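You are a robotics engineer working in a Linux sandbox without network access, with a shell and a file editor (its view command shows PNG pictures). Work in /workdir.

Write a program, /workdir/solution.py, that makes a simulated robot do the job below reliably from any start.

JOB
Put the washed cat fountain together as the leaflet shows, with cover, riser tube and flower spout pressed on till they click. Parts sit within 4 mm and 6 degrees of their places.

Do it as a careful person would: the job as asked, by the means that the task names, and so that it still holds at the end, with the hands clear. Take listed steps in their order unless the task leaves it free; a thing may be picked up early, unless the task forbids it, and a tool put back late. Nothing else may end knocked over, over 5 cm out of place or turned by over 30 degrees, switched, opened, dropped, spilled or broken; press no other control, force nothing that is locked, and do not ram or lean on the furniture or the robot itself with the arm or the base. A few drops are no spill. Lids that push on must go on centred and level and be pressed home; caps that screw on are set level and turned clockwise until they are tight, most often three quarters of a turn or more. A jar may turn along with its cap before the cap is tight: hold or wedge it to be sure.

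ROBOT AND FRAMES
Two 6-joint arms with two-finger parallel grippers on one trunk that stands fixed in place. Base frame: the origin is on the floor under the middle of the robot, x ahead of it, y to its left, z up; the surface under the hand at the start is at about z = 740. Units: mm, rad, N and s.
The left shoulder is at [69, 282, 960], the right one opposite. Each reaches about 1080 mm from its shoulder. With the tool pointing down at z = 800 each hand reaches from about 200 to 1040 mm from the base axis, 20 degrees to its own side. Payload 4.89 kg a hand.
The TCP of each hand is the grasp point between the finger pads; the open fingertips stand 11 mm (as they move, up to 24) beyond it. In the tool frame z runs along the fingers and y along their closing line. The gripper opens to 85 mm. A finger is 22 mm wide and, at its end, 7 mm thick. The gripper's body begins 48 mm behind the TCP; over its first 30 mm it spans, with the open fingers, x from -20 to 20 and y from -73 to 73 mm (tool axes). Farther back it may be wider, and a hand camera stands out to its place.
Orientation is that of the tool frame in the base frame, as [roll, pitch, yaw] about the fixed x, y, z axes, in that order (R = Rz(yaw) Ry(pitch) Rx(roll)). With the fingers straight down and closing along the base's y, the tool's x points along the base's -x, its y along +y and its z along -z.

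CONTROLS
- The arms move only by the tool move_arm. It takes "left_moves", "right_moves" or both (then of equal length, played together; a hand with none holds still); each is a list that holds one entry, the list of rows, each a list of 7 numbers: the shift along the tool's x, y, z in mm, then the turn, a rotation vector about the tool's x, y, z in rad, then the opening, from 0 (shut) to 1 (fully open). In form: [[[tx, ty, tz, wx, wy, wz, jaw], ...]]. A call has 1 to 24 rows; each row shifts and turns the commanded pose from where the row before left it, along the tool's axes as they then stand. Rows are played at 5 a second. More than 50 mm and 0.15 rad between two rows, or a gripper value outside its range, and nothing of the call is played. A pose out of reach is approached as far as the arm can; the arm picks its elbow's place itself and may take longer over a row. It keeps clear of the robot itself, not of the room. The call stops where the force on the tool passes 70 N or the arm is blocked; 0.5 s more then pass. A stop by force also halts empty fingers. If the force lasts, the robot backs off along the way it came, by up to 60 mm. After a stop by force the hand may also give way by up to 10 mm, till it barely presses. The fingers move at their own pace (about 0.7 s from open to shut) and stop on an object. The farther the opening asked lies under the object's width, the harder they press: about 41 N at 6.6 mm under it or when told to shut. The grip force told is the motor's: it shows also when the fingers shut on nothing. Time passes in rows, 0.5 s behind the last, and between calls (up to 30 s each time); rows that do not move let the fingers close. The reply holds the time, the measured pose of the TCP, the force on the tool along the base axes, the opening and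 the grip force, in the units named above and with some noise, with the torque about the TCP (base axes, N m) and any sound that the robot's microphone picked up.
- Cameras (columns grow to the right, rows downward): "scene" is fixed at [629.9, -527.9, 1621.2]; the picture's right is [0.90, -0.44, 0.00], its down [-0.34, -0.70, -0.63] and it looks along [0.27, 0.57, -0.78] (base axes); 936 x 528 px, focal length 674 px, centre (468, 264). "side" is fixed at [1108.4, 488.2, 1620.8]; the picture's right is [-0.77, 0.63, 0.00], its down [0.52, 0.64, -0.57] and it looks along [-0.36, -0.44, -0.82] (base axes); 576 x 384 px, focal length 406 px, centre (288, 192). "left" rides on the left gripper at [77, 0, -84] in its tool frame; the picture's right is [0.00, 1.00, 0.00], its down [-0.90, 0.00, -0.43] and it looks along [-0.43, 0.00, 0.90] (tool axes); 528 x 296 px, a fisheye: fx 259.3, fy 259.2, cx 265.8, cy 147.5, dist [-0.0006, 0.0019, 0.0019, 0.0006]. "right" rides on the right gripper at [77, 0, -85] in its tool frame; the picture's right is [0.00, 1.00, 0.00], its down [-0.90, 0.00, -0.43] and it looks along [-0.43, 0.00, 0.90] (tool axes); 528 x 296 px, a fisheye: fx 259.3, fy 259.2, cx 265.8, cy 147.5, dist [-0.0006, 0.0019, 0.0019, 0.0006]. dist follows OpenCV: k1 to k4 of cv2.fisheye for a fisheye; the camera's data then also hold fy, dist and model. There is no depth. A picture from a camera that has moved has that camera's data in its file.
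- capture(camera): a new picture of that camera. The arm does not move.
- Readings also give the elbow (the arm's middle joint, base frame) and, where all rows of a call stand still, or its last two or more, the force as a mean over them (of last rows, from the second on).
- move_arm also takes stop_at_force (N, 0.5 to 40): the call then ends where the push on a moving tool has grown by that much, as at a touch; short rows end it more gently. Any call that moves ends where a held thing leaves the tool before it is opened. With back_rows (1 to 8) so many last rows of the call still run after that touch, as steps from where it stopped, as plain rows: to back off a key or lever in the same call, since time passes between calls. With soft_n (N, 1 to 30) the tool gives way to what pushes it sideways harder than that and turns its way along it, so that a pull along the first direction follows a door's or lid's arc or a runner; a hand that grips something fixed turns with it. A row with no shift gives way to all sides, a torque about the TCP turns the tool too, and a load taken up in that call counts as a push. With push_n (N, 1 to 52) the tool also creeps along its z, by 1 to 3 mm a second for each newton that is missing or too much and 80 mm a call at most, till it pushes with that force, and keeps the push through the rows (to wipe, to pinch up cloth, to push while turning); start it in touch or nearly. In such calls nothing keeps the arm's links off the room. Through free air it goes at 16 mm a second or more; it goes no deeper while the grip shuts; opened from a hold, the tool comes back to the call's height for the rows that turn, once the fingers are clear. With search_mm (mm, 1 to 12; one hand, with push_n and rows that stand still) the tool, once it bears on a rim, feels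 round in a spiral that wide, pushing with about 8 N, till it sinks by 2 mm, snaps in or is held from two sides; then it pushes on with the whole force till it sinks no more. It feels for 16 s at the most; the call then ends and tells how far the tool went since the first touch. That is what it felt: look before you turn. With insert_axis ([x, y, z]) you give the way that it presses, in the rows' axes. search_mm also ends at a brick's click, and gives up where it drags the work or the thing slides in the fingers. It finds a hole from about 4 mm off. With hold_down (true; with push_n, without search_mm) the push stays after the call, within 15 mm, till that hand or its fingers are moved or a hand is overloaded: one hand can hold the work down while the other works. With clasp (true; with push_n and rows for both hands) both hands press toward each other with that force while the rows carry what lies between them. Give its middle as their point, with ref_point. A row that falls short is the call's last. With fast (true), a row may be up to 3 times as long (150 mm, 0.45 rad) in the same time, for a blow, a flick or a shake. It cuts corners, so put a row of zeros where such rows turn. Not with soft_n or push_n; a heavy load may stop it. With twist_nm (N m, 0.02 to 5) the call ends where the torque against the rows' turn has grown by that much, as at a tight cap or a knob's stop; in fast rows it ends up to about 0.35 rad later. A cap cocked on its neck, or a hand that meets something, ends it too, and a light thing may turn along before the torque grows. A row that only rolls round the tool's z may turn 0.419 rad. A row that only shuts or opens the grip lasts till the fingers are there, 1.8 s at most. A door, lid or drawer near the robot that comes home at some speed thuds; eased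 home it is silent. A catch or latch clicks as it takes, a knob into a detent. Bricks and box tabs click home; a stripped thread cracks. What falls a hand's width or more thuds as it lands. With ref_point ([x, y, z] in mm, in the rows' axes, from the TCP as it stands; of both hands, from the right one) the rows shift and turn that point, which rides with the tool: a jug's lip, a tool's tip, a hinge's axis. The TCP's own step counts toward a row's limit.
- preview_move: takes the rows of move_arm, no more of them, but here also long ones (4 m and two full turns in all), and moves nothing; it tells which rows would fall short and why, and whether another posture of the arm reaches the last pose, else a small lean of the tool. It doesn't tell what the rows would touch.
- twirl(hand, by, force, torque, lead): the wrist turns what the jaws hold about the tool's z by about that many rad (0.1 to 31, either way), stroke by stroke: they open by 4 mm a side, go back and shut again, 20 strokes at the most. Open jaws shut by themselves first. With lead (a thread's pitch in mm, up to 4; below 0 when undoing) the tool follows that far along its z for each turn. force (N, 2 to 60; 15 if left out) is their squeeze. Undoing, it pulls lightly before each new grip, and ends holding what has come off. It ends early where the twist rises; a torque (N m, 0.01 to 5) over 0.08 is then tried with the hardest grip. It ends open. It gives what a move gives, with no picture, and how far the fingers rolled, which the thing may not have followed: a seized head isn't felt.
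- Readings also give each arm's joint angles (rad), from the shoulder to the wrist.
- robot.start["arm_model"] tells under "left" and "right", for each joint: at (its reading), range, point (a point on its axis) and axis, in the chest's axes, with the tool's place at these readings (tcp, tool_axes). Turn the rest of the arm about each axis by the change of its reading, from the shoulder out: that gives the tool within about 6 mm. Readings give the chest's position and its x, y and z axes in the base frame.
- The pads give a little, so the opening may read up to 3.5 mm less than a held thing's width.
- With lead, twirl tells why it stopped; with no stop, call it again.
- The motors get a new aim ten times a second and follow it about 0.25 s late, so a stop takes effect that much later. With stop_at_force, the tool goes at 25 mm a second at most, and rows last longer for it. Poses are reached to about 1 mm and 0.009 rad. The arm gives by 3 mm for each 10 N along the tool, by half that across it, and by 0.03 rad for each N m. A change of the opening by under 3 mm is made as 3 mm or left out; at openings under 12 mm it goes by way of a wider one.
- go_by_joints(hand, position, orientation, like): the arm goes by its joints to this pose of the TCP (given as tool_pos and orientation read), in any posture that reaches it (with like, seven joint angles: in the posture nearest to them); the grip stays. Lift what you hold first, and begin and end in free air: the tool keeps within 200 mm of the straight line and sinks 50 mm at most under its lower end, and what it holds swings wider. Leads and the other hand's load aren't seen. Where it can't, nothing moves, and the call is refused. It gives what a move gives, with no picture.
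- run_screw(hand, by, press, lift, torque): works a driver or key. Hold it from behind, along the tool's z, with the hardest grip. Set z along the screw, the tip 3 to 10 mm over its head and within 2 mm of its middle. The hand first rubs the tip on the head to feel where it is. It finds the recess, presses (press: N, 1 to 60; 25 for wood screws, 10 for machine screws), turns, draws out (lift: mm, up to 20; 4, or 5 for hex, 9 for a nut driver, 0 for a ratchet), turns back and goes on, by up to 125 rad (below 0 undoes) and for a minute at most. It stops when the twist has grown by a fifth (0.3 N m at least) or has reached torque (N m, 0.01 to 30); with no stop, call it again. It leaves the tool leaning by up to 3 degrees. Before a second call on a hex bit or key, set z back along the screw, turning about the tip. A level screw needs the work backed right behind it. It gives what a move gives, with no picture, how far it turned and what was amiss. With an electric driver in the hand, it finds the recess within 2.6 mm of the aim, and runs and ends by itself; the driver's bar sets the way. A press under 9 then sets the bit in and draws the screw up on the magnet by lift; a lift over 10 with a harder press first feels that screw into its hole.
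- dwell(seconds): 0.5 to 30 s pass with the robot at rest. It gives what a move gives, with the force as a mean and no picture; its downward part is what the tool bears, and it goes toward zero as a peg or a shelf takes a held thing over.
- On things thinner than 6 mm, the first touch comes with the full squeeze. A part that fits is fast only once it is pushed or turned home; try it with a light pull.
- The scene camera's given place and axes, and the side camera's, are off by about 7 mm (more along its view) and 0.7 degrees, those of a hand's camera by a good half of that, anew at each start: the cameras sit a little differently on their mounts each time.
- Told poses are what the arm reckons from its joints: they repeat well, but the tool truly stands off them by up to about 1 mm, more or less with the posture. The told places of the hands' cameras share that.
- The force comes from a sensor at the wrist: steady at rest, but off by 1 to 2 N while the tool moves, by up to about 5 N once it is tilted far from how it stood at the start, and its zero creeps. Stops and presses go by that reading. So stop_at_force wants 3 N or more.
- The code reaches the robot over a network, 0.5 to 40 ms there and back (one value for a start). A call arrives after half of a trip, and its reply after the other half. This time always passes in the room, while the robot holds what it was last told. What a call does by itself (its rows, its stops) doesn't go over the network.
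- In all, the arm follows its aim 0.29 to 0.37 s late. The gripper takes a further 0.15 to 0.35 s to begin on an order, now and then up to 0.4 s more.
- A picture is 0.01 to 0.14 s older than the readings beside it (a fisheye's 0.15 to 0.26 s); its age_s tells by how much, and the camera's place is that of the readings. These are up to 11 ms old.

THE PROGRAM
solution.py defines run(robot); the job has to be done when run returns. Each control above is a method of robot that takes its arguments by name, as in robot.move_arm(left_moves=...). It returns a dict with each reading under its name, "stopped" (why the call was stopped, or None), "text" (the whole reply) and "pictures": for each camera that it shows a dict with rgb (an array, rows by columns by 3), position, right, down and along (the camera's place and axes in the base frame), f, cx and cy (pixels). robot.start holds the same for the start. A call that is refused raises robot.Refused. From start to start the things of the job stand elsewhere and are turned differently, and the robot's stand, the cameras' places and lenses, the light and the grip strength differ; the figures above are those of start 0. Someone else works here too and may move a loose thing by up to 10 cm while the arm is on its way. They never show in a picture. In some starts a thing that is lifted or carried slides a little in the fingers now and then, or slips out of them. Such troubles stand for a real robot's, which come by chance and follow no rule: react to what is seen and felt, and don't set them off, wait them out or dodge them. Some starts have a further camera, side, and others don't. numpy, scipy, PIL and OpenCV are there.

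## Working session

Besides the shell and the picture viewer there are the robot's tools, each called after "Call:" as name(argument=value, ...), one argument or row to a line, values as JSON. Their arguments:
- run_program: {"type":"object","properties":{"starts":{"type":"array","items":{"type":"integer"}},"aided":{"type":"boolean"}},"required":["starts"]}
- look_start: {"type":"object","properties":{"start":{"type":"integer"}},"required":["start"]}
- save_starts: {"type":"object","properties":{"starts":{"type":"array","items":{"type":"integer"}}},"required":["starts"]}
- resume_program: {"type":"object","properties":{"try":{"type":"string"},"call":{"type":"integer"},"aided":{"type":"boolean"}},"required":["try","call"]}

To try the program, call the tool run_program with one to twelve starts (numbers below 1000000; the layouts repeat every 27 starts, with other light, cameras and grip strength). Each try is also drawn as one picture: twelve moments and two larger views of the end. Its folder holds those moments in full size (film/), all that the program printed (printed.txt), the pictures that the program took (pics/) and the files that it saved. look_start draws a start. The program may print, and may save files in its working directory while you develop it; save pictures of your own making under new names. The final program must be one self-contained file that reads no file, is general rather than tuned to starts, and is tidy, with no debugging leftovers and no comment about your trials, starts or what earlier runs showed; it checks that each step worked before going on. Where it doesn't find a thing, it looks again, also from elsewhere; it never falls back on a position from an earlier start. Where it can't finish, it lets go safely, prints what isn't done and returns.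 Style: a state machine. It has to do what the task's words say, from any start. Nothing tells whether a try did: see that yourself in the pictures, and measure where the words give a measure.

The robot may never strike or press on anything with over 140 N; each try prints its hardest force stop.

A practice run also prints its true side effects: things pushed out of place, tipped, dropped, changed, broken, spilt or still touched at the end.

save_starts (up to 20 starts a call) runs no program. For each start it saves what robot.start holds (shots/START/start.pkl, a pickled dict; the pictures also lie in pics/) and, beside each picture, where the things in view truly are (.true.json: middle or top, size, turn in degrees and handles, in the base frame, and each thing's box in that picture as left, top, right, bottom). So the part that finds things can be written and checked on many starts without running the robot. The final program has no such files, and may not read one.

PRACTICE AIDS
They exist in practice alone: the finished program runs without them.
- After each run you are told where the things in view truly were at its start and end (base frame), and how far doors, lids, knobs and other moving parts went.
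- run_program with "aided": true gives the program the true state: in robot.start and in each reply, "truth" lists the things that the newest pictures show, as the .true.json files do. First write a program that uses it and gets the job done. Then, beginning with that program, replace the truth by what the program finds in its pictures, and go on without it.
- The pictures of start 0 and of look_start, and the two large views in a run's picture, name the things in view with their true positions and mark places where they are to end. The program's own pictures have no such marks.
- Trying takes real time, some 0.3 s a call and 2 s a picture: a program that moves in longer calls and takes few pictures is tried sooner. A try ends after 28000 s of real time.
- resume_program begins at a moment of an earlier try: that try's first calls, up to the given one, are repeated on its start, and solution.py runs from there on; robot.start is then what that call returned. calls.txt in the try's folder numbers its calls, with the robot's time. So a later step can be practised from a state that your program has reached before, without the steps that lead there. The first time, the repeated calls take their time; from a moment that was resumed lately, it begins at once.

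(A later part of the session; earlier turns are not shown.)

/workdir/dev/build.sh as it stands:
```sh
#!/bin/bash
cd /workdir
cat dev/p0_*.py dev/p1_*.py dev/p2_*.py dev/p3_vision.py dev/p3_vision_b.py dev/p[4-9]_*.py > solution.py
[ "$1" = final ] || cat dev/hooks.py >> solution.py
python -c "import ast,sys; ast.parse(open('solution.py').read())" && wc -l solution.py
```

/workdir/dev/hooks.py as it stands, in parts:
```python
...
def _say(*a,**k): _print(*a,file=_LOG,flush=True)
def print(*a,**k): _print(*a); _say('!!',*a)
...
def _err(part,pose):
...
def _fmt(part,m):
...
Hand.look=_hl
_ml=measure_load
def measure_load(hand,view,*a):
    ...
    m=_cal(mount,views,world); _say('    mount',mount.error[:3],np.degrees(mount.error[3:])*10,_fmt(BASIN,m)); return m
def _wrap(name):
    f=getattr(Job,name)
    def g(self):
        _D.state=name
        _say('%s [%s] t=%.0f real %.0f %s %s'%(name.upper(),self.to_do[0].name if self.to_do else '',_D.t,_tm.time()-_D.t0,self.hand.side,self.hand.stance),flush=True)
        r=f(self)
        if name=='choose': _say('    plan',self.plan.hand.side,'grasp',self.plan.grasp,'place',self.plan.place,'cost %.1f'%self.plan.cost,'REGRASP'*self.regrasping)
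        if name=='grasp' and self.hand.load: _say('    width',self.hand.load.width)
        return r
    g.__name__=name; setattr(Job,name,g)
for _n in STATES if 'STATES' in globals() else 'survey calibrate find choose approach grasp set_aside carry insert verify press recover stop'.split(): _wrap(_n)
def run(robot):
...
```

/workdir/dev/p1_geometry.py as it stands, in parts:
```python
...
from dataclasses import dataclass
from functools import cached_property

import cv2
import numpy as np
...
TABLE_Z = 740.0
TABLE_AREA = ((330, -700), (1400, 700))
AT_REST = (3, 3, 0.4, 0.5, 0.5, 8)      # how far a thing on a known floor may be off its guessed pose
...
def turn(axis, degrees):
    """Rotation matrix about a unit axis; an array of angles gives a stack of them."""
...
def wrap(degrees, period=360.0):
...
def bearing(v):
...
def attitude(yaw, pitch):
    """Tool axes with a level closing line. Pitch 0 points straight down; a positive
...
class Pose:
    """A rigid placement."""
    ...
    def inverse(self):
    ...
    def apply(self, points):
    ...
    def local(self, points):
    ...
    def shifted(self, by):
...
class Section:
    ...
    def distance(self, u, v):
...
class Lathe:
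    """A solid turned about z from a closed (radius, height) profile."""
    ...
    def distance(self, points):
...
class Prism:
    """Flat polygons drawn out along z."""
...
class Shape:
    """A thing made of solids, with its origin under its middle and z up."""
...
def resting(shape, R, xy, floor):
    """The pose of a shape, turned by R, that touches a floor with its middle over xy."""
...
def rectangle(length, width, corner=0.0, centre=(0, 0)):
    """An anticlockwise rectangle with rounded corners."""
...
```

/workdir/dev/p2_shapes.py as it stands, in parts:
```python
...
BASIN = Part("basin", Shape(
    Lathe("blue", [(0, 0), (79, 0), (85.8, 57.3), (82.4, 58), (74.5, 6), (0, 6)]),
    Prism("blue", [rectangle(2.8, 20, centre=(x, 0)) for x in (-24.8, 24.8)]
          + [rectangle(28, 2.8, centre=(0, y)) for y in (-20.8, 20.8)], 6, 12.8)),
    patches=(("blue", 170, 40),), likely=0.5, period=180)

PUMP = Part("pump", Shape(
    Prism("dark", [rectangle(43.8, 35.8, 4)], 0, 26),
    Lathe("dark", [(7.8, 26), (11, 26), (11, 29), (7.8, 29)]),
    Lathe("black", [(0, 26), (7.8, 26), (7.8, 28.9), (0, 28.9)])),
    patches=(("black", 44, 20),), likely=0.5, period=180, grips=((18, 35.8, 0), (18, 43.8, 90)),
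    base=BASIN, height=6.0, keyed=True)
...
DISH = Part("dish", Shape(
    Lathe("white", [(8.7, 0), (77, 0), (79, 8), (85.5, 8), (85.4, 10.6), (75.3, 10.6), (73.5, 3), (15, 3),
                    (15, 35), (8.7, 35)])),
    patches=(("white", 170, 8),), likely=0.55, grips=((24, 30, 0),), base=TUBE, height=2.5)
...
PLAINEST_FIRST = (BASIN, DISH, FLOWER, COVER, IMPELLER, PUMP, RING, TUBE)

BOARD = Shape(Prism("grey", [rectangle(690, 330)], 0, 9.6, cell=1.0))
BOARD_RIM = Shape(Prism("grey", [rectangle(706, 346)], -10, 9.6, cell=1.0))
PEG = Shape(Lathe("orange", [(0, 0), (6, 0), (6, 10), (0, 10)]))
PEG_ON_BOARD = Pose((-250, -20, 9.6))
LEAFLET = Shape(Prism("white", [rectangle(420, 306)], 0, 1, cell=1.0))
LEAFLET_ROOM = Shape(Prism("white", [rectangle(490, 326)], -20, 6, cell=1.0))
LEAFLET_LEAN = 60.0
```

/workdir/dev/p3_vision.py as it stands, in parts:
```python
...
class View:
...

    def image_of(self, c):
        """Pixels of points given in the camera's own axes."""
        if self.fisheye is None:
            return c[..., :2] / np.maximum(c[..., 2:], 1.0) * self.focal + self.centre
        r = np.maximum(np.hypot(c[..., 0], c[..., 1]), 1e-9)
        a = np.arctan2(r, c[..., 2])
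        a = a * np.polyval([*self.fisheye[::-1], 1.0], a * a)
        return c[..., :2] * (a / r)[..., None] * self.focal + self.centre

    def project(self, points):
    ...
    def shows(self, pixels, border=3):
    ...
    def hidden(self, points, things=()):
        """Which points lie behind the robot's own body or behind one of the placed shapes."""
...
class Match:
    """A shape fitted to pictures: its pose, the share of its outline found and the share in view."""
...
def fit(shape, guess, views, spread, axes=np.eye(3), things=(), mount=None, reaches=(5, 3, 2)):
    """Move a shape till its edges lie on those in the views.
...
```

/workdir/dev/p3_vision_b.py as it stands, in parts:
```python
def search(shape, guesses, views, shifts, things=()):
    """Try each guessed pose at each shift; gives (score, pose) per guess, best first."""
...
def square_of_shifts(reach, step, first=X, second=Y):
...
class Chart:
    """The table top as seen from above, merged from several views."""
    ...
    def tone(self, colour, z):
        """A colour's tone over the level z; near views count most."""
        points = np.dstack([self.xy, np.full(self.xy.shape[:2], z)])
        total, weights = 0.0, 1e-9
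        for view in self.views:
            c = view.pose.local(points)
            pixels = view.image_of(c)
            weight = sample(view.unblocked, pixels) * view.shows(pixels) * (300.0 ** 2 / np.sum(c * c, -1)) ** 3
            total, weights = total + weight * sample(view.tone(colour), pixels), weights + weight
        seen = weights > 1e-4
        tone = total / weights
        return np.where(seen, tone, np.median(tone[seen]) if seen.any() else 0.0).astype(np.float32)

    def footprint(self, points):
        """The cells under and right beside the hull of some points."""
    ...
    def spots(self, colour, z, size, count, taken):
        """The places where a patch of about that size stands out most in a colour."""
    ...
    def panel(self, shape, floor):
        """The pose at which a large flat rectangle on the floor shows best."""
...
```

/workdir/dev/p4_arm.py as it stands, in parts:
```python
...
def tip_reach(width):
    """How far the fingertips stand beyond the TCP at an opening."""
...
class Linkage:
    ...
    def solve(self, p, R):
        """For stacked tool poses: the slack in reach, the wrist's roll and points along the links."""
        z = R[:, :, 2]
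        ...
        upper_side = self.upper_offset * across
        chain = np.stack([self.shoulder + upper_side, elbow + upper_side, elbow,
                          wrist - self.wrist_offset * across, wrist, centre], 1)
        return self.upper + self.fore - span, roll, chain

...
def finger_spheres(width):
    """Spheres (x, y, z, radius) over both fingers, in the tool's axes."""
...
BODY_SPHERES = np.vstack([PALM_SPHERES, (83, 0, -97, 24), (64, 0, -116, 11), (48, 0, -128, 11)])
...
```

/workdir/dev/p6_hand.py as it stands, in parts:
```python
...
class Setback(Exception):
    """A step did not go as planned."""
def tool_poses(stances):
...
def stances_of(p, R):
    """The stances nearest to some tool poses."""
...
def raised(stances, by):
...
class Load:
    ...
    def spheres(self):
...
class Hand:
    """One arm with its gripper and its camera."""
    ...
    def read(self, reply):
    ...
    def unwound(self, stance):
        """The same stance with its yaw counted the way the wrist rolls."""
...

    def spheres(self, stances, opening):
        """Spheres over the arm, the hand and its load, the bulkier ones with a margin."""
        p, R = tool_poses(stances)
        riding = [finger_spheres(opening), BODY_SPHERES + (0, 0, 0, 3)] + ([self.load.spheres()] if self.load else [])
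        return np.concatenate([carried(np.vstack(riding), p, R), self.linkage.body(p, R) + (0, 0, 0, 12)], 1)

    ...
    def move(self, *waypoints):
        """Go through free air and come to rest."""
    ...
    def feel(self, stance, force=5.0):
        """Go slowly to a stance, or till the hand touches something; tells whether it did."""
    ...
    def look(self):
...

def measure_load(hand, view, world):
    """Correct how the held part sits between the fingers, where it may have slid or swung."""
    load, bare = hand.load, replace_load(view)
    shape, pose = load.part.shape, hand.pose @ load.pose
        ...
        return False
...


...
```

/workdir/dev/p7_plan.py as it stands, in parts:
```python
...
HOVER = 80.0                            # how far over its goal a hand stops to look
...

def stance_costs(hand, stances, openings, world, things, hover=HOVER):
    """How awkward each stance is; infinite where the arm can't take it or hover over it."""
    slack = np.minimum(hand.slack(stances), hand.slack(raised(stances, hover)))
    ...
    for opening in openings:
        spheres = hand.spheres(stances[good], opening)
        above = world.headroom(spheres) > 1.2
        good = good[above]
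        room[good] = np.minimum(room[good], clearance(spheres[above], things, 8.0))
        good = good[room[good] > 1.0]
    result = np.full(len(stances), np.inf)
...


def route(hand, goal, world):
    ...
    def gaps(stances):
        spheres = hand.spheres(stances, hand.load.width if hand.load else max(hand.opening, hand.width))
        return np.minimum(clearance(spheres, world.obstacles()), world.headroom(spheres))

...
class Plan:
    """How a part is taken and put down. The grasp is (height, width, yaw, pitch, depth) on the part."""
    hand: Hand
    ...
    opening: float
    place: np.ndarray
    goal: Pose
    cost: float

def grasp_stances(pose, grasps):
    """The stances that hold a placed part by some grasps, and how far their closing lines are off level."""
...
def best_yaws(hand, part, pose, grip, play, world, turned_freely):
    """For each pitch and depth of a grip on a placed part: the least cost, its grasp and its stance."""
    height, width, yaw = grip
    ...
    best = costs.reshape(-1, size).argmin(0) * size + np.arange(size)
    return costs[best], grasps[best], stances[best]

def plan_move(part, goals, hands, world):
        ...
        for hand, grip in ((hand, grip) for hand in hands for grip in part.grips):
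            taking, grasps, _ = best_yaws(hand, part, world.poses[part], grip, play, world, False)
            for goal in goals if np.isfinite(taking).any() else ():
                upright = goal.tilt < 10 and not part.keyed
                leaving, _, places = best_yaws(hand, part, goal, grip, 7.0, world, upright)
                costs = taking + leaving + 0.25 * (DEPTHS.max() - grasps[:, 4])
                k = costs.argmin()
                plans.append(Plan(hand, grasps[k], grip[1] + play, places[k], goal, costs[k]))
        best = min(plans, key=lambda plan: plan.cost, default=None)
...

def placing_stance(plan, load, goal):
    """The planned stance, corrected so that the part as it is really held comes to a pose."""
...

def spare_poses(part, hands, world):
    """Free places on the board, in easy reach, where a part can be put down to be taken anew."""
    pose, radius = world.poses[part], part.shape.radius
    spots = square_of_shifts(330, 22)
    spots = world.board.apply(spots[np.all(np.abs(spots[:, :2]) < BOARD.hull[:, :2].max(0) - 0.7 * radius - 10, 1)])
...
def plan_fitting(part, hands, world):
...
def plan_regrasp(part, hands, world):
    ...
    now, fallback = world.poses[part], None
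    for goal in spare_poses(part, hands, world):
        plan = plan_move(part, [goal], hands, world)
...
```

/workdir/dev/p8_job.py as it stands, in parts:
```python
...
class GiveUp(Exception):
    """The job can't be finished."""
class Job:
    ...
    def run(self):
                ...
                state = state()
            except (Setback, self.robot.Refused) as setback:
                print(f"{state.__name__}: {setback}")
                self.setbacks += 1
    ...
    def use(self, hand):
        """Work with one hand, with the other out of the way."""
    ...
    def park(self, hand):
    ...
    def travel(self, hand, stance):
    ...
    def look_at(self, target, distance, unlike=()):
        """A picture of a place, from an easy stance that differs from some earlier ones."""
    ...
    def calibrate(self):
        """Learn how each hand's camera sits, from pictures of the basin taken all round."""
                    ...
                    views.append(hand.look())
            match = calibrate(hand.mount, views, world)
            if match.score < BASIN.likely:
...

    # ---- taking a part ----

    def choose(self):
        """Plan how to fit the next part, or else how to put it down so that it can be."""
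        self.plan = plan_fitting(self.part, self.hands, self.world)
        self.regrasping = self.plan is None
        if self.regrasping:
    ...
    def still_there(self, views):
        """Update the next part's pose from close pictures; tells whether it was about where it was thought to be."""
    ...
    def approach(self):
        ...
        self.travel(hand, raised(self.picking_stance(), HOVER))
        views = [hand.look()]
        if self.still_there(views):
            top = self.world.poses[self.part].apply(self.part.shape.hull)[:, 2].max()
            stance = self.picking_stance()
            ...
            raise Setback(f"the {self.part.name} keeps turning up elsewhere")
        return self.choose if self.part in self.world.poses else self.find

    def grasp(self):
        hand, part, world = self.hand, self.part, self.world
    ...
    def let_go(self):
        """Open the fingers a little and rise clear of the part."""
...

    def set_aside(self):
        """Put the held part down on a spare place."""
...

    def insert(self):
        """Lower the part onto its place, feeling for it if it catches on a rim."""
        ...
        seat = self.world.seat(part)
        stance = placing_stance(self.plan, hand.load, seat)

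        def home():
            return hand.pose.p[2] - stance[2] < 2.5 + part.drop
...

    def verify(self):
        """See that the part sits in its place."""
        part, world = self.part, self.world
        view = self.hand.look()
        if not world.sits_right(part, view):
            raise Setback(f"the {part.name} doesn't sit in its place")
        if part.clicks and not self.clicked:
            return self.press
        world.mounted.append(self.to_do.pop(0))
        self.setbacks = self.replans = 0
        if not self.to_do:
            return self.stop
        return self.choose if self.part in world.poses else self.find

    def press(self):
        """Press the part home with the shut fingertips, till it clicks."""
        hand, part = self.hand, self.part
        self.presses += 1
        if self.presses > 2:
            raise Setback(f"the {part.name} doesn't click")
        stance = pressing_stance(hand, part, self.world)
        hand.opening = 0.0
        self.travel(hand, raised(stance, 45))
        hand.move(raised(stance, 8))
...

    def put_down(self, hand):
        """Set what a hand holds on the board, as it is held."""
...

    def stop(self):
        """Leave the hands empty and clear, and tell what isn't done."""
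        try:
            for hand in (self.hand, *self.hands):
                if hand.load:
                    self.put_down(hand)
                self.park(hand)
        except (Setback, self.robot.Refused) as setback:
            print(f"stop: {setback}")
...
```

View /workdir/v/m.png

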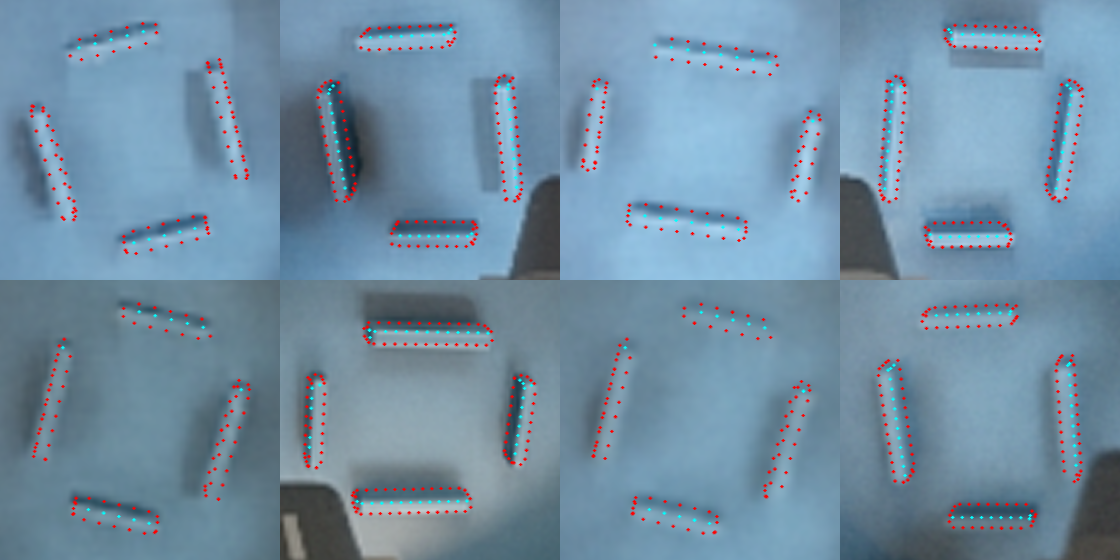

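```bash
cd /workdir && python - <<'EOF'
def sub(p,a,b):
    s=open(p).read(); assert s.count(a)==1,(p,a,s.count(a)); open(p,'w').write(s.replace(a,b))
sub('dev/p2_shapes.py','''    Lathe("blue", [(0, 0), (79, 0), (85.8, 57.3), (82.4, 58), (74.5, 6), (0, 6)]),
    Prism("blue", [rectangle(2.8, 20, centre=(x, 0)) for x in (-24.8, 24.8)]
          + [rectangle(28, 2.8, centre=(0, y)) for y in (-20.8, 20.8)], 6, 12.8)),
    patches=(("blue", 170, 40),), likely=0.5, period=180)
''','''    Lathe("blue", [(0, 0), (79, 0), (85.8, 57.3), (82.4, 58), (74.5, 6), (0, 6)])),
    patches=(("blue", 170, 40),), likely=0.5)
PUMP_SEAT = Shape(Prism("lit", [rectangle(2.8, 20, centre=(x, 0)) for x in (-24.8, 24.8)]
                        + [rectangle(28, 2.8, centre=(0, y)) for y in (-20.8, 20.8)], 6, 12.8))
''')
sub('dev/p2_shapes.py','''BOARD = Shape(''','''TRAYS = {BASIN: (80.0, 6.0), DISH: (76.0, 3.0)}      # radius and height of the floors that things can fall on

BOARD = Shape(''')
EOF
cat > dev/p5_world.py <<'EOF'


# --------------------------------------------------------------------------
# What is where
# --------------------------------------------------------------------------

class World:
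    """The known poses of the board, the leaflet and the parts."""

    def __init__(self):
        self.board = self.leaflet = None
        self.poses = {}
        self.last_seen = {}
        self.mounted = [BASIN]

    def parts(self, without=None):
        return [(part.shape, pose) for part, pose in self.poses.items() if part is not without]

    def obstacles(self, without=None):
        ribs = [(PUMP_SEAT, self.poses[BASIN])] if BASIN in self.poses else []
        return [(LEAFLET_ROOM, self.leaflet), (PEG, self.board @ PEG_ON_BOARD)] + ribs + self.parts(without)

    def floor(self, xy, part):
        """The height on which a part would rest at (..., 2) places."""
        on_board = BOARD_RIM.distance(self.board.local(np.insert(xy, 2, TABLE_Z, -1))) < -3
        height = TABLE_Z + BOARD.height * on_board
        for tray, (radius, rise) in TRAYS.items():
            if tray in self.poses and part not in TRAYS:
                inside = np.linalg.norm(xy - self.poses[tray].p[:2], axis=-1) < radius
                height = np.where(inside, self.poses[tray].p[2] + rise, height)
        return height

    def headroom(self, spheres):
        """The least gap between each stack of spheres and the table or the board."""
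        return np.minimum(np.min(spheres[..., 2] - spheres[..., 3], 1) - TABLE_Z,
                          clearance(spheres, [(BOARD_RIM, self.board)]))

    def fountain_top(self):
        return max(self.poses[part].p[2] + part.shape.height for part in self.mounted)

    def seat(self, part):
        """Where a part belongs, given where its base is."""
        base = self.poses[part.base]
        return Pose(base.p + part.height * Z, turn(Z, base.yaw))

    def seated(self, part):
        """Whether a part is known to sit in its place."""
        pose, seat = self.poses[part], self.seat(part)
        square = not part.keyed or abs(wrap(pose.yaw - seat.yaw, part.period)) < 6
        return square and pose.tilt < 6 and np.linalg.norm(pose.p - seat.p) < 3.5

    def lay_out(self, views):
        """Find the board, the leaflet and the basin."""
        board = find_board(views)
        leaflet = find_leaflet(views, board.pose)
        if min(board.score, leaflet.score) < 0.25:
            return False
        self.leaflet = leaflet.pose
        self.board = board.pose @ Pose(R=turn(Z, 0 if board.pose.local(leaflet.pose.p)[1] > 0 else 180))
        if BASIN not in self.poses:
            match = locate(BASIN, views, self)
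            if match.score > 0.6 * BASIN.likely:
                self.poses[BASIN] = match.pose
        return BASIN in self.poses

    def lose(self, part):
        """Forget where a part is; with the basin, what is mounted in it."""
        for gone in self.mounted if part is BASIN else [part]:
            if gone in self.poses:
                self.last_seen[gone] = self.poses.pop(gone)

    def missing(self):
        return [part for part in PLAINEST_FIRST if part not in self.poses]

    def check_loose_parts(self, view, without=None):
        """Forget the loose parts that a view should show but doesn't; tells whether all were there."""
        before = len(self.poses)
        for part, pose in list(self.poses.items()):
            if part not in (*self.mounted, without) and np.linalg.norm(pose.p - view.pose.p) < 380:
                match = fit(part.shape, pose, [view], AT_REST, things=self.parts(without=part), reaches=(3, 2))
                if match.seen > 0.7 and match.score < 0.55 * part.likely:
                    self.lose(part)
        return len(self.poses) == before

    def take_stock(self, views, held):
        """Look in some views for the missing parts, other than the one in the hand."""
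        for part in self.missing():
            if part is BASIN or part not in (*self.mounted, held):
                match = locate(part, views, self)
                if match.score > part.likely:
                    self.poses[part] = match.pose
                    if part is BASIN:
                        self.restore_fountain(views)

    def restore_fountain(self, views):
        """Carry what is mounted in the basin over to where the basin now stands."""
        for part in self.mounted[1:]:
            self.poses[part] = self.last_seen[part].shifted(self.poses[BASIN].p - self.last_seen[BASIN].p)
        if PUMP not in self.mounted:
            self.measure_pump_seat(views)

    def measure_pump_seat(self, views):
        """Find how the basin is turned from the ribs on its floor; tells whether they showed."""
        foot = self.poses[BASIN].p
        views = nearest_views(foot, views, 3)
        guesses = [Pose(foot, turn(Z, yaw)) for yaw in range(0, PUMP.period, 4)]
        guess = search(PUMP_SEAT, guesses, views, square_of_shifts(1.5, 0.75), self.parts())[0][1]
        match = fit(PUMP_SEAT, guess, views, AT_REST, things=self.parts(), reaches=(3, 2))
        self.poses[BASIN] = Pose(foot, turn(Z, match.pose.yaw))
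        return match.score > 0.25

    def refine(self, part, views):
        match = fit(part.shape, self.poses[part], views, AT_REST, things=self.parts(without=part), reaches=(3, 2))
        if match.score > part.likely:
            self.poses[part] = match.pose

    def track_fountain(self, views):
        """Follow a small shift of what is put together so far; tells whether it showed."""
        rim = DISH if DISH in self.mounted else BASIN
        before = self.poses[rim].p
        match = examine(rim, before[:2], 5, views, self, before[2])
        if match.score > rim.likely:
            for part in self.mounted:
                self.poses[part] = self.poses[part].shifted(match.pose.p - before)
        return match.score > rim.likely

    def measure_base(self, part, views):
        """Measure what a part goes on; tells whether that showed."""
        base = part.base
        if base is BASIN:
            return self.measure_pump_seat(views)
        before = self.poses[base].p
        match = examine(base, before[:2], 3, views, self, before[2])
        if match.score > 0.7 * base.likely:
            self.poses[base] = match.pose
        return match.score > 0.7 * base.likely

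    def seen_seated(self, part, view):
        """Whether a view shows a part upright in its place."""
        seat = self.seat(part).p
        match = examine(part, seat[:2], 4, [view], self, seat[2])
        if match.score < part.likely:
            return False
        self.poses[part] = match.pose
        return self.seated(part)


def turned_like(part, pose, other):
    """Of the poses in which a part looks the same, the one nearest to another."""
    twist = bearing(pose.R.T @ other.R[:, 0])
    return pose @ Pose(R=turn(Z, twist - wrap(twist, part.period) if part.period else twist))


def stray(shape, a, b):
    """How far any point of a shape lies apart in two poses."""
    return np.linalg.norm(a.apply(shape.hull) - b.apply(shape.hull), axis=1).max()


def clearance(spheres, things, enough=25.0):
    """The least gap between each stack of (x, y, z, radius) spheres and some placed shapes."""
    gaps = np.full(spheres.shape[:2], enough)
    for shape, pose in things:
        hull = pose.apply(shape.hull)
        margin = spheres[..., 3:] + enough
        near = np.all((spheres[..., :3] > hull.min(0) - margin) & (spheres[..., :3] < hull.max(0) + margin), -1)
        if near.any():
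            gaps[near] = np.minimum(gaps[near], shape.distance(pose.local(spheres[near, :3])) - spheres[near, 3])
    return gaps.min(1)


def find_board(views):
    chart = Chart(views, *TABLE_AREA, cell=10.0)
    return fit(BOARD, chart.panel(BOARD, TABLE_Z), views, (15, 15, 0.1, 0.01, 0.01, 3), reaches=(12, 6, 3))


def find_leaflet(views, board):
    """The leaflet faces the board from one of its long sides."""
    behind = resting(LEAFLET, turn(X, LEAFLET_LEAN), (0, 262), 0)
    guesses = [board @ Pose(R=turn(Z, side + skew)) @ behind for side in (0, 180) for skew in (-1.2, 0, 1.2)]
    shifts = square_of_shifts(170, 4)
    shifts = shifts[np.abs(shifts[:, 1]) < 40] @ board.R.T
    guess = search(LEAFLET, guesses, views, shifts)[0][1]
    return fit(LEAFLET, guess, views, (10, 10, 0.1, 0.01, 0.01, 2), reaches=(6, 3))


def nearest_views(point, views, count):
    """The closest views that show a point."""
    good = [v for v in views if v.shows(v.project(point), 12)]
    return sorted(good, key=lambda v: np.linalg.norm(v.pose.p - point) + 300 * v.hidden(point[None])[0])[:count]


def examine(part, xy, reach, views, world, upright_on=None):
    """The best match for a part within reach of xy: resting somehow, or upright at a given height."""
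    floor = float(world.floor(xy, part)) if upright_on is None else upright_on
    views = nearest_views(np.r_[xy, floor + part.shape.middle[2]], views, 2)
    if not views:
        return Match(None, 0.0, 0.0)
    turns = [turn(Z, yaw) for yaw in np.arange(0, part.period or 1, 12)]
    for tilt, spin in part.rests if upright_on is None else ():
        turns += [turn(Z, yaw) @ turn(Y, tilt) @ turn(Z, spin) for yaw in range(0, 360, 15)]
    step = 1.3 * np.linalg.norm(views[0].pose.p - np.r_[xy, floor]) / views[0].focal[0]
    others = world.parts(without=part)
    ranked = search(part.shape, [resting(part.shape, R, xy, floor) for R in turns], views,
                    square_of_shifts(reach, step), others)
    return max((fit(part.shape, guess, views, AT_REST, things=others, reaches=(4, 3, 2)) for _, guess in ranked[:3]),
               key=lambda match: match.score)


def locate(part, views, world):
    """The best match for a part anywhere on or near the board."""
    corners = world.board.apply(BOARD.hull)[:, :2]
    best = Match(None, 0.0, 0.0)
    for colour, size, height in part.patches:
        chart = Chart(views, corners.min(0) - 130, corners.max(0) + 130, cell=max(2.5, size / 20))
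        before = world.leaflet.local(np.insert(chart.xy, 2, TABLE_Z, -1))
        taken = (before[..., 2] < 8) & (np.abs(before[..., 0]) < LEAFLET_ROOM.hull[:, 0].max())
        for other, pose in world.poses.items():
            if other not in TRAYS or part in TRAYS:
                taken |= chart.footprint(pose.apply(other.shape.hull))
        for xy in chart.spots(colour, world.floor(chart.xy, part) + height, size, 4, taken):
            best = max(best, examine(part, xy, 9 + size / 12, views, world), key=lambda match: match.score)
            if best.score > part.likely + 0.15:
                return best
    return best


def fit_mount(mount, views, basin):
    """Find a camera's mount and the basin's pose together."""
    match = fit(BASIN.shape, basin, views, (6, 6, 0.5, 0.3, 0.3, 0.1), mount=mount, reaches=(14, 10, 7, 5, 3))
    return fit(BASIN.shape, match.pose, views, (2, 2, 0.5, 0.3, 0.3, 0.1), mount=mount, reaches=(3, 2, 2))
EOF
python - <<'EOF'
def sub(p,a,b):
    s=open(p).read(); assert s.count(a)==1,(p,a,s.count(a)); open(p,'w').write(s.replace(a,b))
sub('/workdir/dev/p3_vision_b.py','''over the level z; near views count most."""
        points = np.dstack([self.xy, np.full(self.xy.shape[:2], z)])''','''at a height, or at one for each cell; near views count most."""
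        points = np.dstack([self.xy, np.broadcast_to(z, self.xy.shape[:2])])''')
EOF
```

```text
(no output)
```

```bash
cd /workdir && cat > dev/sub.py <<'EOF'
def sub(p,a,b):
    p='/workdir/dev/'+p; s=open(p).read(); assert s.count(a)==1,(p,a,s.count(a)); open(p,'w').write(s.replace(a,b))
def between(p,a,b,new):
    "replace from marker a up to (not including) marker b; b=None: to the end"
    p='/workdir/dev/'+p; s=open(p).read(); assert s.count(a)==1,(p,a,s.count(a)); i=s.index(a); j=len(s) if b is None else s.index(b,i+1)
    open(p,'w').write(s[:i]+new+s[j:])
EOF
python - <<'EOF'
exec(open('/workdir/dev/sub.py').read())
sub('p5_world.py',"if other not in TRAYS or part in TRAYS:","if other not in TRAYS or other.shape.solids[0].colour == colour:")
sub('p3_vision.py','''    def image_of(self, c):''','''    def without_load(self):
        """The same view, for looking at the held part itself."""
        view = copy.copy(self)
        view.load = None
        return view

    def image_of(self, c):''')
sub('p6_hand.py','''    def spheres(self, stances, opening):
        """Spheres over the arm, the hand and its load, the bulkier ones with a margin."""
        p, R = tool_poses(stances)
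        riding = [finger_spheres(opening), BODY_SPHERES + (0, 0, 0, 3)] + ([self.load.spheres()] if self.load else [])
''','''    def spheres(self, stances, opening, load=None):
        """Spheres over the arm, the hand and a load, the bulkier ones with a margin."""
        p, R = tool_poses(stances)
        riding = [finger_spheres(opening), BODY_SPHERES + (0, 0, 0, 3)] + ([load.spheres()] if load else [])
''')
between('p6_hand.py','''

def measure_load(''',None,'''
    def measure_load(self, view):
        """Correct how the held part sits between the fingers, where it may have slid or swung."""
        load, views, axes = self.load, [view.without_load()], self.pose.R
        shape, pose = load.part.shape, self.pose @ load.pose
        match = fit(shape, pose, views, (0.7, 0.4, 0.7, 0.4, 2, 2), axes, reaches=(4, 3, 2))
        if match.score < load.part.likely + 0.1:
            pads = self.pose.apply(0.6 * tip_reach(load.width) * Z)
            swings = [Pose(pads, turn(axes[:, 1], a)) @ Pose(-pads) @ pose for a in (0, -7, 7, -14, 14, -24, 24)]
            guess = search(shape, swings, views, square_of_shifts(9, 0.75, axes[:, 0], axes[:, 2]))[0][1]
            slid = fit(shape, guess, views, (2, 0.4, 2, 0.4, 4, 3), axes, reaches=(4, 3, 2))
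            match = slid if slid.score > match.score + 0.08 else match
        if match.score > 0.6 * load.part.likely:
            load.pose = self.pose.inverse() @ match.pose
        return match.score > 0.6 * load.part.likely
''')
sub('p7_plan.py','''def stance_costs(hand, stances, openings, world, things, hover=HOVER):
    """How awkward each stance is; infinite where the arm can't take it or hover over it."""''','''def stance_costs(hand, stances, openings, world, things, hover=HOVER, load=None, least=1.0):
    """How awkward each stance is; infinite where the arm can't take it, with the least gap, or hover over it."""''')
sub('p7_plan.py','''        spheres = hand.spheres(stances[good], opening)
        above = world.headroom(spheres) > 1.2
''','''        spheres = hand.spheres(stances[good], opening, load)
        above = world.headroom(spheres) > least
''')
sub('p7_plan.py',"good = good[room[good] > 1.0]","good = good[room[good] > least]")
sub('p7_plan.py',"hand.load.width if hand.load else max(hand.opening, hand.width))","max(hand.opening, hand.width), hand.load)")
sub('p7_plan.py','''    """How a part is taken and put down. The grasp is (height, width, yaw, pitch, depth) on the part."""''','''    """How a part is taken, and where to. The grasp is (height, width, yaw, pitch, depth) on the part."""''')
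sub('p7_plan.py',"    place: np.ndarray\n","")
sub('p7_plan.py','''the least cost, its grasp and its stance."""''','''the least cost and its grasp."""''')
sub('p7_plan.py',"return costs[best], grasps[best], stances[best]","return costs[best], grasps[best]")
sub('p7_plan.py',"taking, grasps, _ =","taking, grasps =")
sub('p7_plan.py',"leaving, _, places =","leaving, _ =")
sub('p7_plan.py',"grip[1] + play, places[k], goal","grip[1] + play, goal")
between('p7_plan.py','def placing_stance(','def spare_poses(','''def placing_stance(hand, goal, world):
    """The easiest stance that brings the held part, as it sits between the fingers, to a pose; or None."""
    load, part = hand.load, hand.load.part
    free = not part.period or (goal.tilt < 10 and not part.keyed)
    spin = bearing(goal.R.T @ hand.pose.R @ load.pose.R[:, 0]) if free else 0
    R = goal.R @ turn(Z, spin + np.arange(0, 360, 3 if free else part.period)) @ load.pose.R.T
    stances = stances_of(np.zeros((len(R), 3)), R)
    stances[:, :3] = goal.p - tool_poses(stances)[1] @ load.pose.p
    costs = stance_costs(hand, raised(stances, part.drop), (load.width, load.width + 7), world, world.obstacles(),
                         hover=HOVER - 20, least=-1.0)
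    costs += np.minimum(np.abs(wrap(stances[:, 3] - hand.stance[3])), 10) / 25
    costs[np.abs(R[:, 2, 1]) > 0.1] = np.inf
    return hand.unwound(stances[costs.argmin()]) if np.isfinite(costs.min()) else None


''')
sub('p7_plan.py','''def spare_poses(part, hands, world):
    """Free places on the board, in easy reach, where a part can be put down to be taken anew."""
    pose, radius = world.poses[part], part.shape.radius
''','''def spare_poses(part, pose, hands, world):
    """Poses on free places of the board, in easy reach, for putting down a part that now has some pose."""
    radius = part.shape.radius
''')
sub('p7_plan.py',"in spare_poses(part, hands, world):","in spare_poses(part, now, hands, world):")

between('p8_job.py','            match = calibrate(','    # ---- taking a part','''            match = fit_mount(hand.mount, views, world.poses[BASIN])
            if match.score < BASIN.likely:
                raise Setback("the basin's pictures don't agree")
            world.poses[BASIN] = match.pose
            self.views += views
        if not world.lay_out(self.views) or not world.measure_pump_seat(self.views):
            raise Setback("the pump's seat doesn't show in the basin")
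        self.calibrated = True
        return self.find

    def find(self):
        """Find every part whose place isn't known, looking from more places while one is missing."""
        world = self.world
        held = self.part if self.plan and self.plan.hand.load else None
        places = [world.last_seen[part].p for part in world.missing() if part in world.last_seen and part is not held]
        places = places[:1] * 3 + list(world.board.apply([(x, y, 0) for x in (-270, 0, 270) for y in (-110, 110)]))
        taken = []
        if self.views:
            world.take_stock(self.views, held)
        while places and set(world.missing()) - {held}:
            taken.append(self.look_at(np.r_[places.pop(0)[:2], TABLE_Z + 30], 280, taken))
            world.take_stock(self.views, held)
        self.views = []
        for part in {BASIN, self.part} - {held}:
            if part not in world.poses:
                raise GiveUp(f"the {part.name} was not found")
        return self.carry if held else self.choose

''')
sub('p8_job.py','''        self.plan = plan_fitting(self.part, self.hands, self.world)
''','''        if self.world.seated(self.part) and self.presses < 3:
            return self.confirm
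        self.plan = plan_fitting(self.part, self.hands, self.world)
''')
sub('p8_job.py','''        views = [hand.look()]
        if self.still_there(views):
''','''        views = self.views = [hand.look()]
        others_there = self.world.check_loose_parts(views[0], without=self.part)
        if self.still_there(views) and others_there:
''')
sub('p8_job.py',"        return self.choose if self.part in self.world.poses else self.find\n\n    def grasp","        return self.find if self.world.missing() else self.choose\n\n    def grasp")
between('p8_job.py','    def set_aside(','    def insert(','''    def put_down(self, goals):
        """Put the held part down at the first of some poses that the hand can bring it to."""
        hand, world, part = self.hand, self.world, self.hand.load.part
        for goal in goals:
            stance = placing_stance(hand, goal, world)
            if stance is not None:
                self.travel(hand, raised(stance, HOVER - 20))
                hand.move(raised(stance, 25))
                hand.feel(raised(stance, -4), 4.0)
                self.let_go()
                world.poses[part] = goal
                return
        raise GiveUp(f"there is no place to put the {part.name} down")

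    def spare_poses(self):
        return spare_poses(self.hand.load.part, self.hand.pose @ self.hand.load.pose, self.hands, self.world)

    def set_aside(self):
        """Put the held part down on a spare place, to take it anew."""
        self.hand.measure_load(self.hand.look())
        self.put_down(chain([self.plan.goal] * self.regrasping, self.spare_poses()))
        return self.choose

    # ---- fitting it ----

    def carry(self):
        """Bring the part over its place; measure that place and how the part is held."""
        hand, world, part = self.use(self.plan.hand), self.world, self.part
        stance = placing_stance(hand, world.seat(part), world)
        if stance is None:
            return self.set_aside
        hover = raised(stance, world.fountain_top() + 16 - world.seat(part).p[2])
        beside = hover + np.outer((1, -1), np.r_[attitude(*hover[3:])[:, 1] * (part.shape.radius + 22), 0, 0])
        costs = stance_costs(hand, beside, (hand.width,), world, world.obstacles(), hover=0, load=hand.load)
        costs += np.linalg.norm(beside[:, :3] - hand.pose.p, axis=1) / 200
        self.views = []
        for stop in [beside[costs.argmin()], hover] if np.isfinite(costs.min()) else [hover]:
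            self.travel(hand, stop)
            self.views.append(hand.look())
        if not hand.measure_load(self.views[-1]):
            raise Setback(f"the {part.name} doesn't show between the fingers as it was taken")
        if not world.track_fountain(self.views):
            world.lose(BASIN)
            return self.find
        if not world.measure_base(part, self.views):
            print(f"what the {part.name} goes on doesn't show well")
        return self.insert

''')
sub('p8_job.py','''        stance = placing_stance(self.plan, hand.load, seat)

''','''        stance = placing_stance(hand, seat, self.world)
        if stance is None:
            return self.set_aside

''')
between('p8_job.py','    def verify(','    def press(','''    def verify(self):
        """See that the part sits in its place, from other sides if need be."""
        part, world = self.part, self.world
        self.views = [self.hand.look()]
        taken = [self.hand.stance]
        while not (world.track_fountain(self.views[-1:]) and world.seen_seated(part, self.views[-1])):
            if len(taken) > 2:
                raise Setback(f"the {part.name} doesn't sit in its place")
            taken.append(self.look_at(world.seat(part).p, 200, taken))
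        return self.confirm

    def confirm(self):
        """Tick a seated part off, once it has clicked if it has to."""
        if self.part.clicks and not self.clicked:
            return self.press
        self.world.mounted.append(self.to_do.pop(0))
        self.setbacks = self.replans = self.presses = 0
        self.clicked, self.views = False, []
        if not self.to_do:
            return self.stop
        return self.choose if self.part in self.world.poses else self.find

''')
sub('p8_job.py','''        if self.presses > 2:
            raise Setback(f"the {part.name} doesn't click")
''','''        if self.presses > 3:
            raise Setback(f"the {part.name} doesn't click")
''')
between('p8_job.py','''    def put_down(self, hand):''','''        except (Setback, self.robot.Refused) as setback:
            print(f"stop''','''    def stop(self):
        """Leave the hands empty and clear, and tell what isn't done."""
        try:
            for hand in (self.hand, *self.hands):
                if self.use(hand).load:
                    self.put_down(self.spare_poses())
                self.park(hand)
''')
sub('p8_job.py','''        except (Setback, self.robot.Refused) as setback:
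            print(f"stop''','''        except (Setback, GiveUp, self.robot.Refused) as setback:
            print(f"stop''')
sub('p1_geometry.py',"from functools import cached_property\n","from functools import cached_property\nfrom itertools import chain\n")
sub('p4_arm.py',"        chain = np.stack(","        joints = np.stack(")
sub('p4_arm.py',"span, roll, chain","span, roll, joints")
sub('p4_arm.py',"                          wrist - self.wrist_offset","                           wrist - self.wrist_offset")
# hooks
between('hooks.py','_ml=measure_load','def _wrap(','''_ml=Hand.measure_load
def _hml(hand,view):
    b=hand.load.pose; r=_ml(hand,view); n=hand.load.pose
    _say('    in hand',r,'shift',n.p-b.p,'turn',np.degrees(Rotation.from_matrix(n.R@b.R.T).as_rotvec()),_err(hand.load.part,hand.pose@n)); return r
Hand.measure_load=_hml
_cal=fit_mount
def fit_mount(mount,views,world):
    m=_cal(mount,views,world); _say('    mount',mount.error[:3],np.degrees(mount.error[3:])*10,_fmt(BASIN,m)); return m
_lose=World.lose
def _wl(w,part): _say('    LOSE',part.name); _lose(w,part)
World.lose=_wl
''')
sub('hooks.py',"if name=='choose': _say(","if name=='choose' and r.__name__=='approach': _say(")
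sub('hooks.py',"'place',self.plan.place,","'pick',self.plan.hand.unwound(grasp_stances(self.world.poses[self.part],self.plan.grasp)[0]),")
sub('hooks.py',"verify press","verify confirm press")
EOF
dev/build.sh; python -m pyflakes solution.py 2>&1 | head
```

```text
1708 solution.py
python3.13: No module named pyflakes
```

Call:
run_program(
  starts=[3,1,4,6,0,2],
  aided=true,
)

```text
start 3: the program ran to its end; ended at 395 s after 197 calls; force stops 0; side effects: none; picture: runs/015_start3/film.png
truly, at the start (base frame, mm): fountain basin middle [788.0, -5.0, 779.0], turned -166.0 degrees; fountain pump middle [681.0, 186.0, 764.0], turned -103.0 degrees; pump impeller middle [685.0, 310.0, 765.0], turned 48.0 degrees; drinking dish middle [773.0, -232.0, 767.0], turned 162.0 degrees; carbon filter ring middle [884.0, 174.0, 758.0], turned -142.0 degrees; impeller cover middle [927.0, 48.0, 762.0], turned 121.0 degrees; riser tube middle [789.0, 192.0, 758.0], turned 32.0 degrees; flower spout middle [831.0, 330.0, 763.0], turned -150.0 degrees; tea towel middle [344.0, 757.0, 882.0], its own corners [[171.0, 861.0, 880.0], [173.0, 857.0, 882.0], [180.0, 859.0, 883.0], [185.0, 859.0, 886.0]], 27% lying open
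truly, at the end (base frame, mm): fountain basin middle [789.0, -5.0, 779.0], turned -166.0 degrees; fountain pump middle [789.0, -5.0, 771.0], turned -166.0 degrees; pump impeller middle [789.0, -5.0, 779.0], turned 48.0 degrees; drinking dish middle [790.0, -4.0, 817.0], turned 162.0 degrees; carbon filter ring middle [884.0, 174.0, 758.0], turned -142.0 degrees; impeller cover middle [789.0, -5.0, 795.0], turned 121.0 degrees; riser tube middle [789.0, -5.0, 827.0], turned -169.0 degrees; flower spout middle [831.0, 330.0, 763.0], turned -150.0 degrees; tea towel middle [344.0, 757.0, 882.0], its own corners [[171.0, 861.0, 880.0], [173.0, 857.0, 882.0], [180.0, 859.0, 883.0], [185.0, 859.0, 886.0]], 27% lying open
verify: the dish doesn't sit in its place
the dish was not found
Not fitted: dish, filter ring, flower spout

start 1: the program ran to its end; ended at 725 s after 391 calls; force stops 0; side effects: none; picture: runs/015_start1/film.png
truly, at the start (base frame, mm): fountain basin middle [728.0, -70.0, 779.0], turned -99.0 degrees; fountain pump middle [749.0, 158.0, 764.0], turned -80.0 degrees; pump impeller middle [790.0, 281.0, 765.0], turned -45.0 degrees; drinking dish middle [914.0, -278.0, 767.0], turned -92.0 degrees; carbon filter ring middle [979.0, -112.0, 758.0], turned -44.0 degrees; impeller cover middle [910.0, 102.0, 762.0], turned 103.0 degrees; riser tube middle [831.0, 246.0, 779.0], turned -88.0 degrees; flower spout middle [917.0, 331.0, 763.0], turned -105.0 degrees
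truly, at the end (base frame, mm): fountain basin middle [728.0, -70.0, 779.0], turned -99.0 degrees; fountain pump middle [749.0, 158.0, 764.0], turned -80.0 degrees; pump impeller middle [790.0, 281.0, 765.0], turned -45.0 degrees; drinking dish middle [914.0, -278.0, 767.0], turned -92.0 degrees; carbon filter ring middle [979.0, -112.0, 758.0], turned -44.0 degrees; impeller cover middle [910.0, 102.0, 762.0], turned 103.0 degrees; riser tube middle [831.0, 246.0, 779.0], turned -88.0 degrees; flower spout middle [917.0, 331.0, 763.0], turned -105.0 degrees; tea towel middle [386.0, 765.0, 882.0], its own corners [[216.0, 874.0, 880.0], [218.0, 870.0, 882.0], [225.0, 871.0, 883.0], [229.0, 871.0, 886.0]], 27% lying open
calibrate: the pump's seat doesn't show in the basin
calibrate: the pump's seat doesn't show in the basin
calibrate: the pump's seat doesn't show in the basin
calibrate: the pump's seat doesn't show in the basin
calibrate: the pump's seat doesn't show in the basin
calibrate: the pump's seat doesn't show in the basin
calibrate: the pump's seat doesn't show in the basin
calibrate: the pump's seat doesn't show in the basin
Not fitted: pump, impeller, cover, riser tube, dish, filter ring, flower spout

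start 4: the program ran to its end; ended at 322 s after 140 calls; force stops 0; side effects: none; picture: runs/015_start4/film.png
truly, at the start (base frame, mm): fountain basin middle [715.0, -143.0, 779.0], turned -14.0 degrees; fountain pump middle [786.0, 43.0, 764.0], turned 105.0 degrees; pump impeller middle [823.0, 170.0, 765.0], turned 19.0 degrees; drinking dish middle [848.0, -388.0, 767.0], turned 178.0 degrees; carbon filter ring middle [911.0, -127.0, 758.0], turned -25.0 degrees; impeller cover middle [936.0, 23.0, 762.0], turned 108.0 degrees; riser tube middle [879.0, 118.0, 758.0], turned -75.0 degrees; flower spout middle [987.0, 148.0, 763.0], turned -128.0 degrees; drying board middle [832.0, -109.0, 749.0], turned -96.0 degrees
truly, at the end (base frame, mm): fountain basin middle [715.0, -143.0, 779.0], turned -14.0 degrees; fountain pump middle [716.0, -143.0, 770.0], turned 166.0 degrees; pump impeller middle [716.0, -143.0, 779.0], turned 22.0 degrees; drinking dish middle [848.0, -388.0, 767.0], turned 178.0 degrees; carbon filter ring middle [911.0, -127.0, 758.0], turned -25.0 degrees; impeller cover middle [716.0, -143.0, 795.0], turned 108.0 degrees; riser tube middle [720.0, 77.0, 758.0], turned -122.0 degrees; flower spout middle [987.0, 148.0, 763.0], turned -128.0 degrees; ironing board middle [370.0, 726.0, 439.0], turned -6.0 degrees
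there is no way to take the riser tube
Not fitted: riser tube, dish, filter ring, flower spout

start 6: the program ran to its end; ended at 605 s after 303 calls; force stops 0; side effects: none; picture: runs/015_start6/film.png
truly, at the start (base frame, mm): fountain basin middle [746.0, 29.0, 779.0], turned -15.0 degrees; fountain pump middle [732.0, 217.0, 764.0], turned 132.0 degrees; pump impeller middle [649.0, 247.0, 748.0], turned 131.0 degrees; drinking dish middle [897.0, -229.0, 767.0], turned 18.0 degrees; carbon filter ring middle [913.0, 177.0, 758.0], turned 97.0 degrees; impeller cover middle [971.0, -12.0, 762.0], turned 14.0 degrees; riser tube middle [831.0, 295.0, 758.0], turned -60.0 degrees; flower spout middle [895.0, 339.0, 763.0], turned 126.0 degrees
truly, at the end (base frame, mm): fountain basin middle [746.0, 29.0, 779.0], turned -15.0 degrees; fountain pump middle [746.0, 29.0, 770.0], turned 166.0 degrees; pump impeller middle [746.0, 29.0, 779.0], turned -165.0 degrees; drinking dish middle [897.0, -229.0, 767.0], turned 18.0 degrees; carbon filter ring middle [913.0, 177.0, 758.0], turned 97.0 degrees; impeller cover middle [746.0, 29.0, 795.0], turned 13.0 degrees; riser tube middle [746.0, 29.0, 827.0], turned 67.0 degrees; flower spout middle [895.0, 339.0, 763.0], turned 126.0 degrees; tea towel middle [351.0, 769.0, 882.0], its own corners [[175.0, 867.0, 880.0], [177.0, 863.0, 882.0], [183.0, 865.0, 883.0], [188.0, 865.0, 886.0]], 27% lying open
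calibrate: the pump's seat doesn't show in the basin
approach: the dish keeps turning up elsewhere
approach: the dish keeps turning up elsewhere
approach: the dish keeps turning up elsewhere
approach: the dish keeps turning up elsewhere
approach: the dish keeps turning up elsewhere
approach: the dish keeps turning up elsewhere
approach: the dish keeps turning up elsewhere
approach: the dish keeps turning up elsewhere
Not fitted: dish, filter ring, flower spout

start 0: the program ran to its end; ended at 718 s after 307 calls; force stops 0; side effects: none; picture: runs/015_start0/film.png
truly, at the start (base frame, mm): fountain basin middle [737.0, 46.0, 779.0], turned -94.0 degrees; fountain pump middle [695.0, 228.0, 764.0], turned 104.0 degrees; pump impeller middle [754.0, 377.0, 765.0], turned 30.0 degrees; drinking dish middle [898.0, -222.0, 767.0], turned 18.0 degrees; carbon filter ring middle [940.0, 98.0, 758.0], turned -138.0 degrees; impeller cover middle [875.0, 214.0, 762.0], turned -51.0 degrees; riser tube middle [753.0, 191.0, 758.0], turned 94.0 degrees; flower spout middle [956.0, 346.0, 763.0], turned 49.0 degrees
truly, at the end (base frame, mm): fountain basin middle [737.0, 46.0, 779.0], turned -94.0 degrees; fountain pump middle [738.0, 46.0, 770.0], turned 86.0 degrees; pump impeller middle [738.0, 46.0, 779.0], turned 30.0 degrees; drinking dish middle [898.0, -222.0, 767.0], turned 18.0 degrees; carbon filter ring middle [940.0, 98.0, 758.0], turned -138.0 degrees; impeller cover middle [738.0, 46.0, 795.0], turned -51.0 degrees; riser tube middle [738.0, 46.0, 827.0], turned -114.0 degrees; flower spout middle [956.0, 346.0, 763.0], turned 49.0 degrees; tea towel middle [350.0, 794.0, 882.0], its own corners [[175.0, 894.0, 880.0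], [177.0, 890.0, 882.0], [183.0, 892.0, 883.0], [188.0, 892.0, 886.0]], 27% lying open
grasp: the pump left the fingers
approach: the dish keeps turning up elsewhere
approach: the dish keeps turning up elsewhere
approach: the dish keeps turning up elsewhere
approach: the dish keeps turning up elsewhere
approach: the dish keeps turning up elsewhere
approach: the dish keeps turning up elsewhere
approach: the dish keeps turning up elsewhere
approach: the dish keeps turning up elsewhere
Not fitted: dish, filter ring, flower spout

start 2: the program ran to its end; ended at 469 s after 247 calls; force stops 0; side effects: none; picture: runs/015_start2/film.png
truly, at the start (base frame, mm): fountain basin middle [742.0, -85.0, 779.0], turned -92.0 degrees; fountain pump middle [758.0, 67.0, 764.0], turned -105.0 degrees; pump impeller middle [762.0, 270.0, 765.0], turned -77.0 degrees; drinking dish middle [884.0, -298.0, 767.0], turned 2.0 degrees; carbon filter ring middle [891.0, -120.0, 758.0], turned -139.0 degrees; impeller cover middle [984.0, 92.0, 762.0], turned -51.0 degrees; riser tube middle [845.0, 195.0, 779.0], turned -92.0 degrees; flower spout middle [1013.0, 269.0, 763.0], turned 25.0 degrees
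truly, at the end (base frame, mm): fountain basin middle [742.0, -85.0, 779.0], turned -92.0 degrees; fountain pump middle [742.0, -85.0, 770.0], turned -92.0 degrees; pump impeller middle [742.0, -85.0, 779.0], turned -78.0 degrees; drinking dish middle [884.0, -298.0, 767.0], turned 2.0 degrees; carbon filter ring middle [891.0, -120.0, 758.0], turned -139.0 degrees; impeller cover middle [742.0, -85.0, 795.0], turned -52.0 degrees; riser tube middle [742.0, -85.0, 827.0], turned -106.0 degrees; flower spout middle [1013.0, 269.0, 763.0], turned 25.0 degrees; tea towel middle [437.0, 744.0, 882.0], its own corners [[275.0, 864.0, 880.0], [276.0, 860.0, 882.0], [283.0, 860.0, 883.0], [287.0, 860.0, 886.0]], 27% lying open; ironing board middle [337.0, 746.0, 439.0], turned -2.0 degrees
approach: the dish keeps turning up elsewhere
approach: the dish keeps turning up elsewhere
approach: the dish keeps turning up elsewhere
approach: the dish keeps turning up elsewhere
approach: the dish keeps turning up elsewhere
approach: the dish keeps turning up elsewhere
approach: the dish keeps turning up elsewhere
approach: the dish keeps turning up elsewhere
Not fitted: dish, filter ring, flower spout
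```

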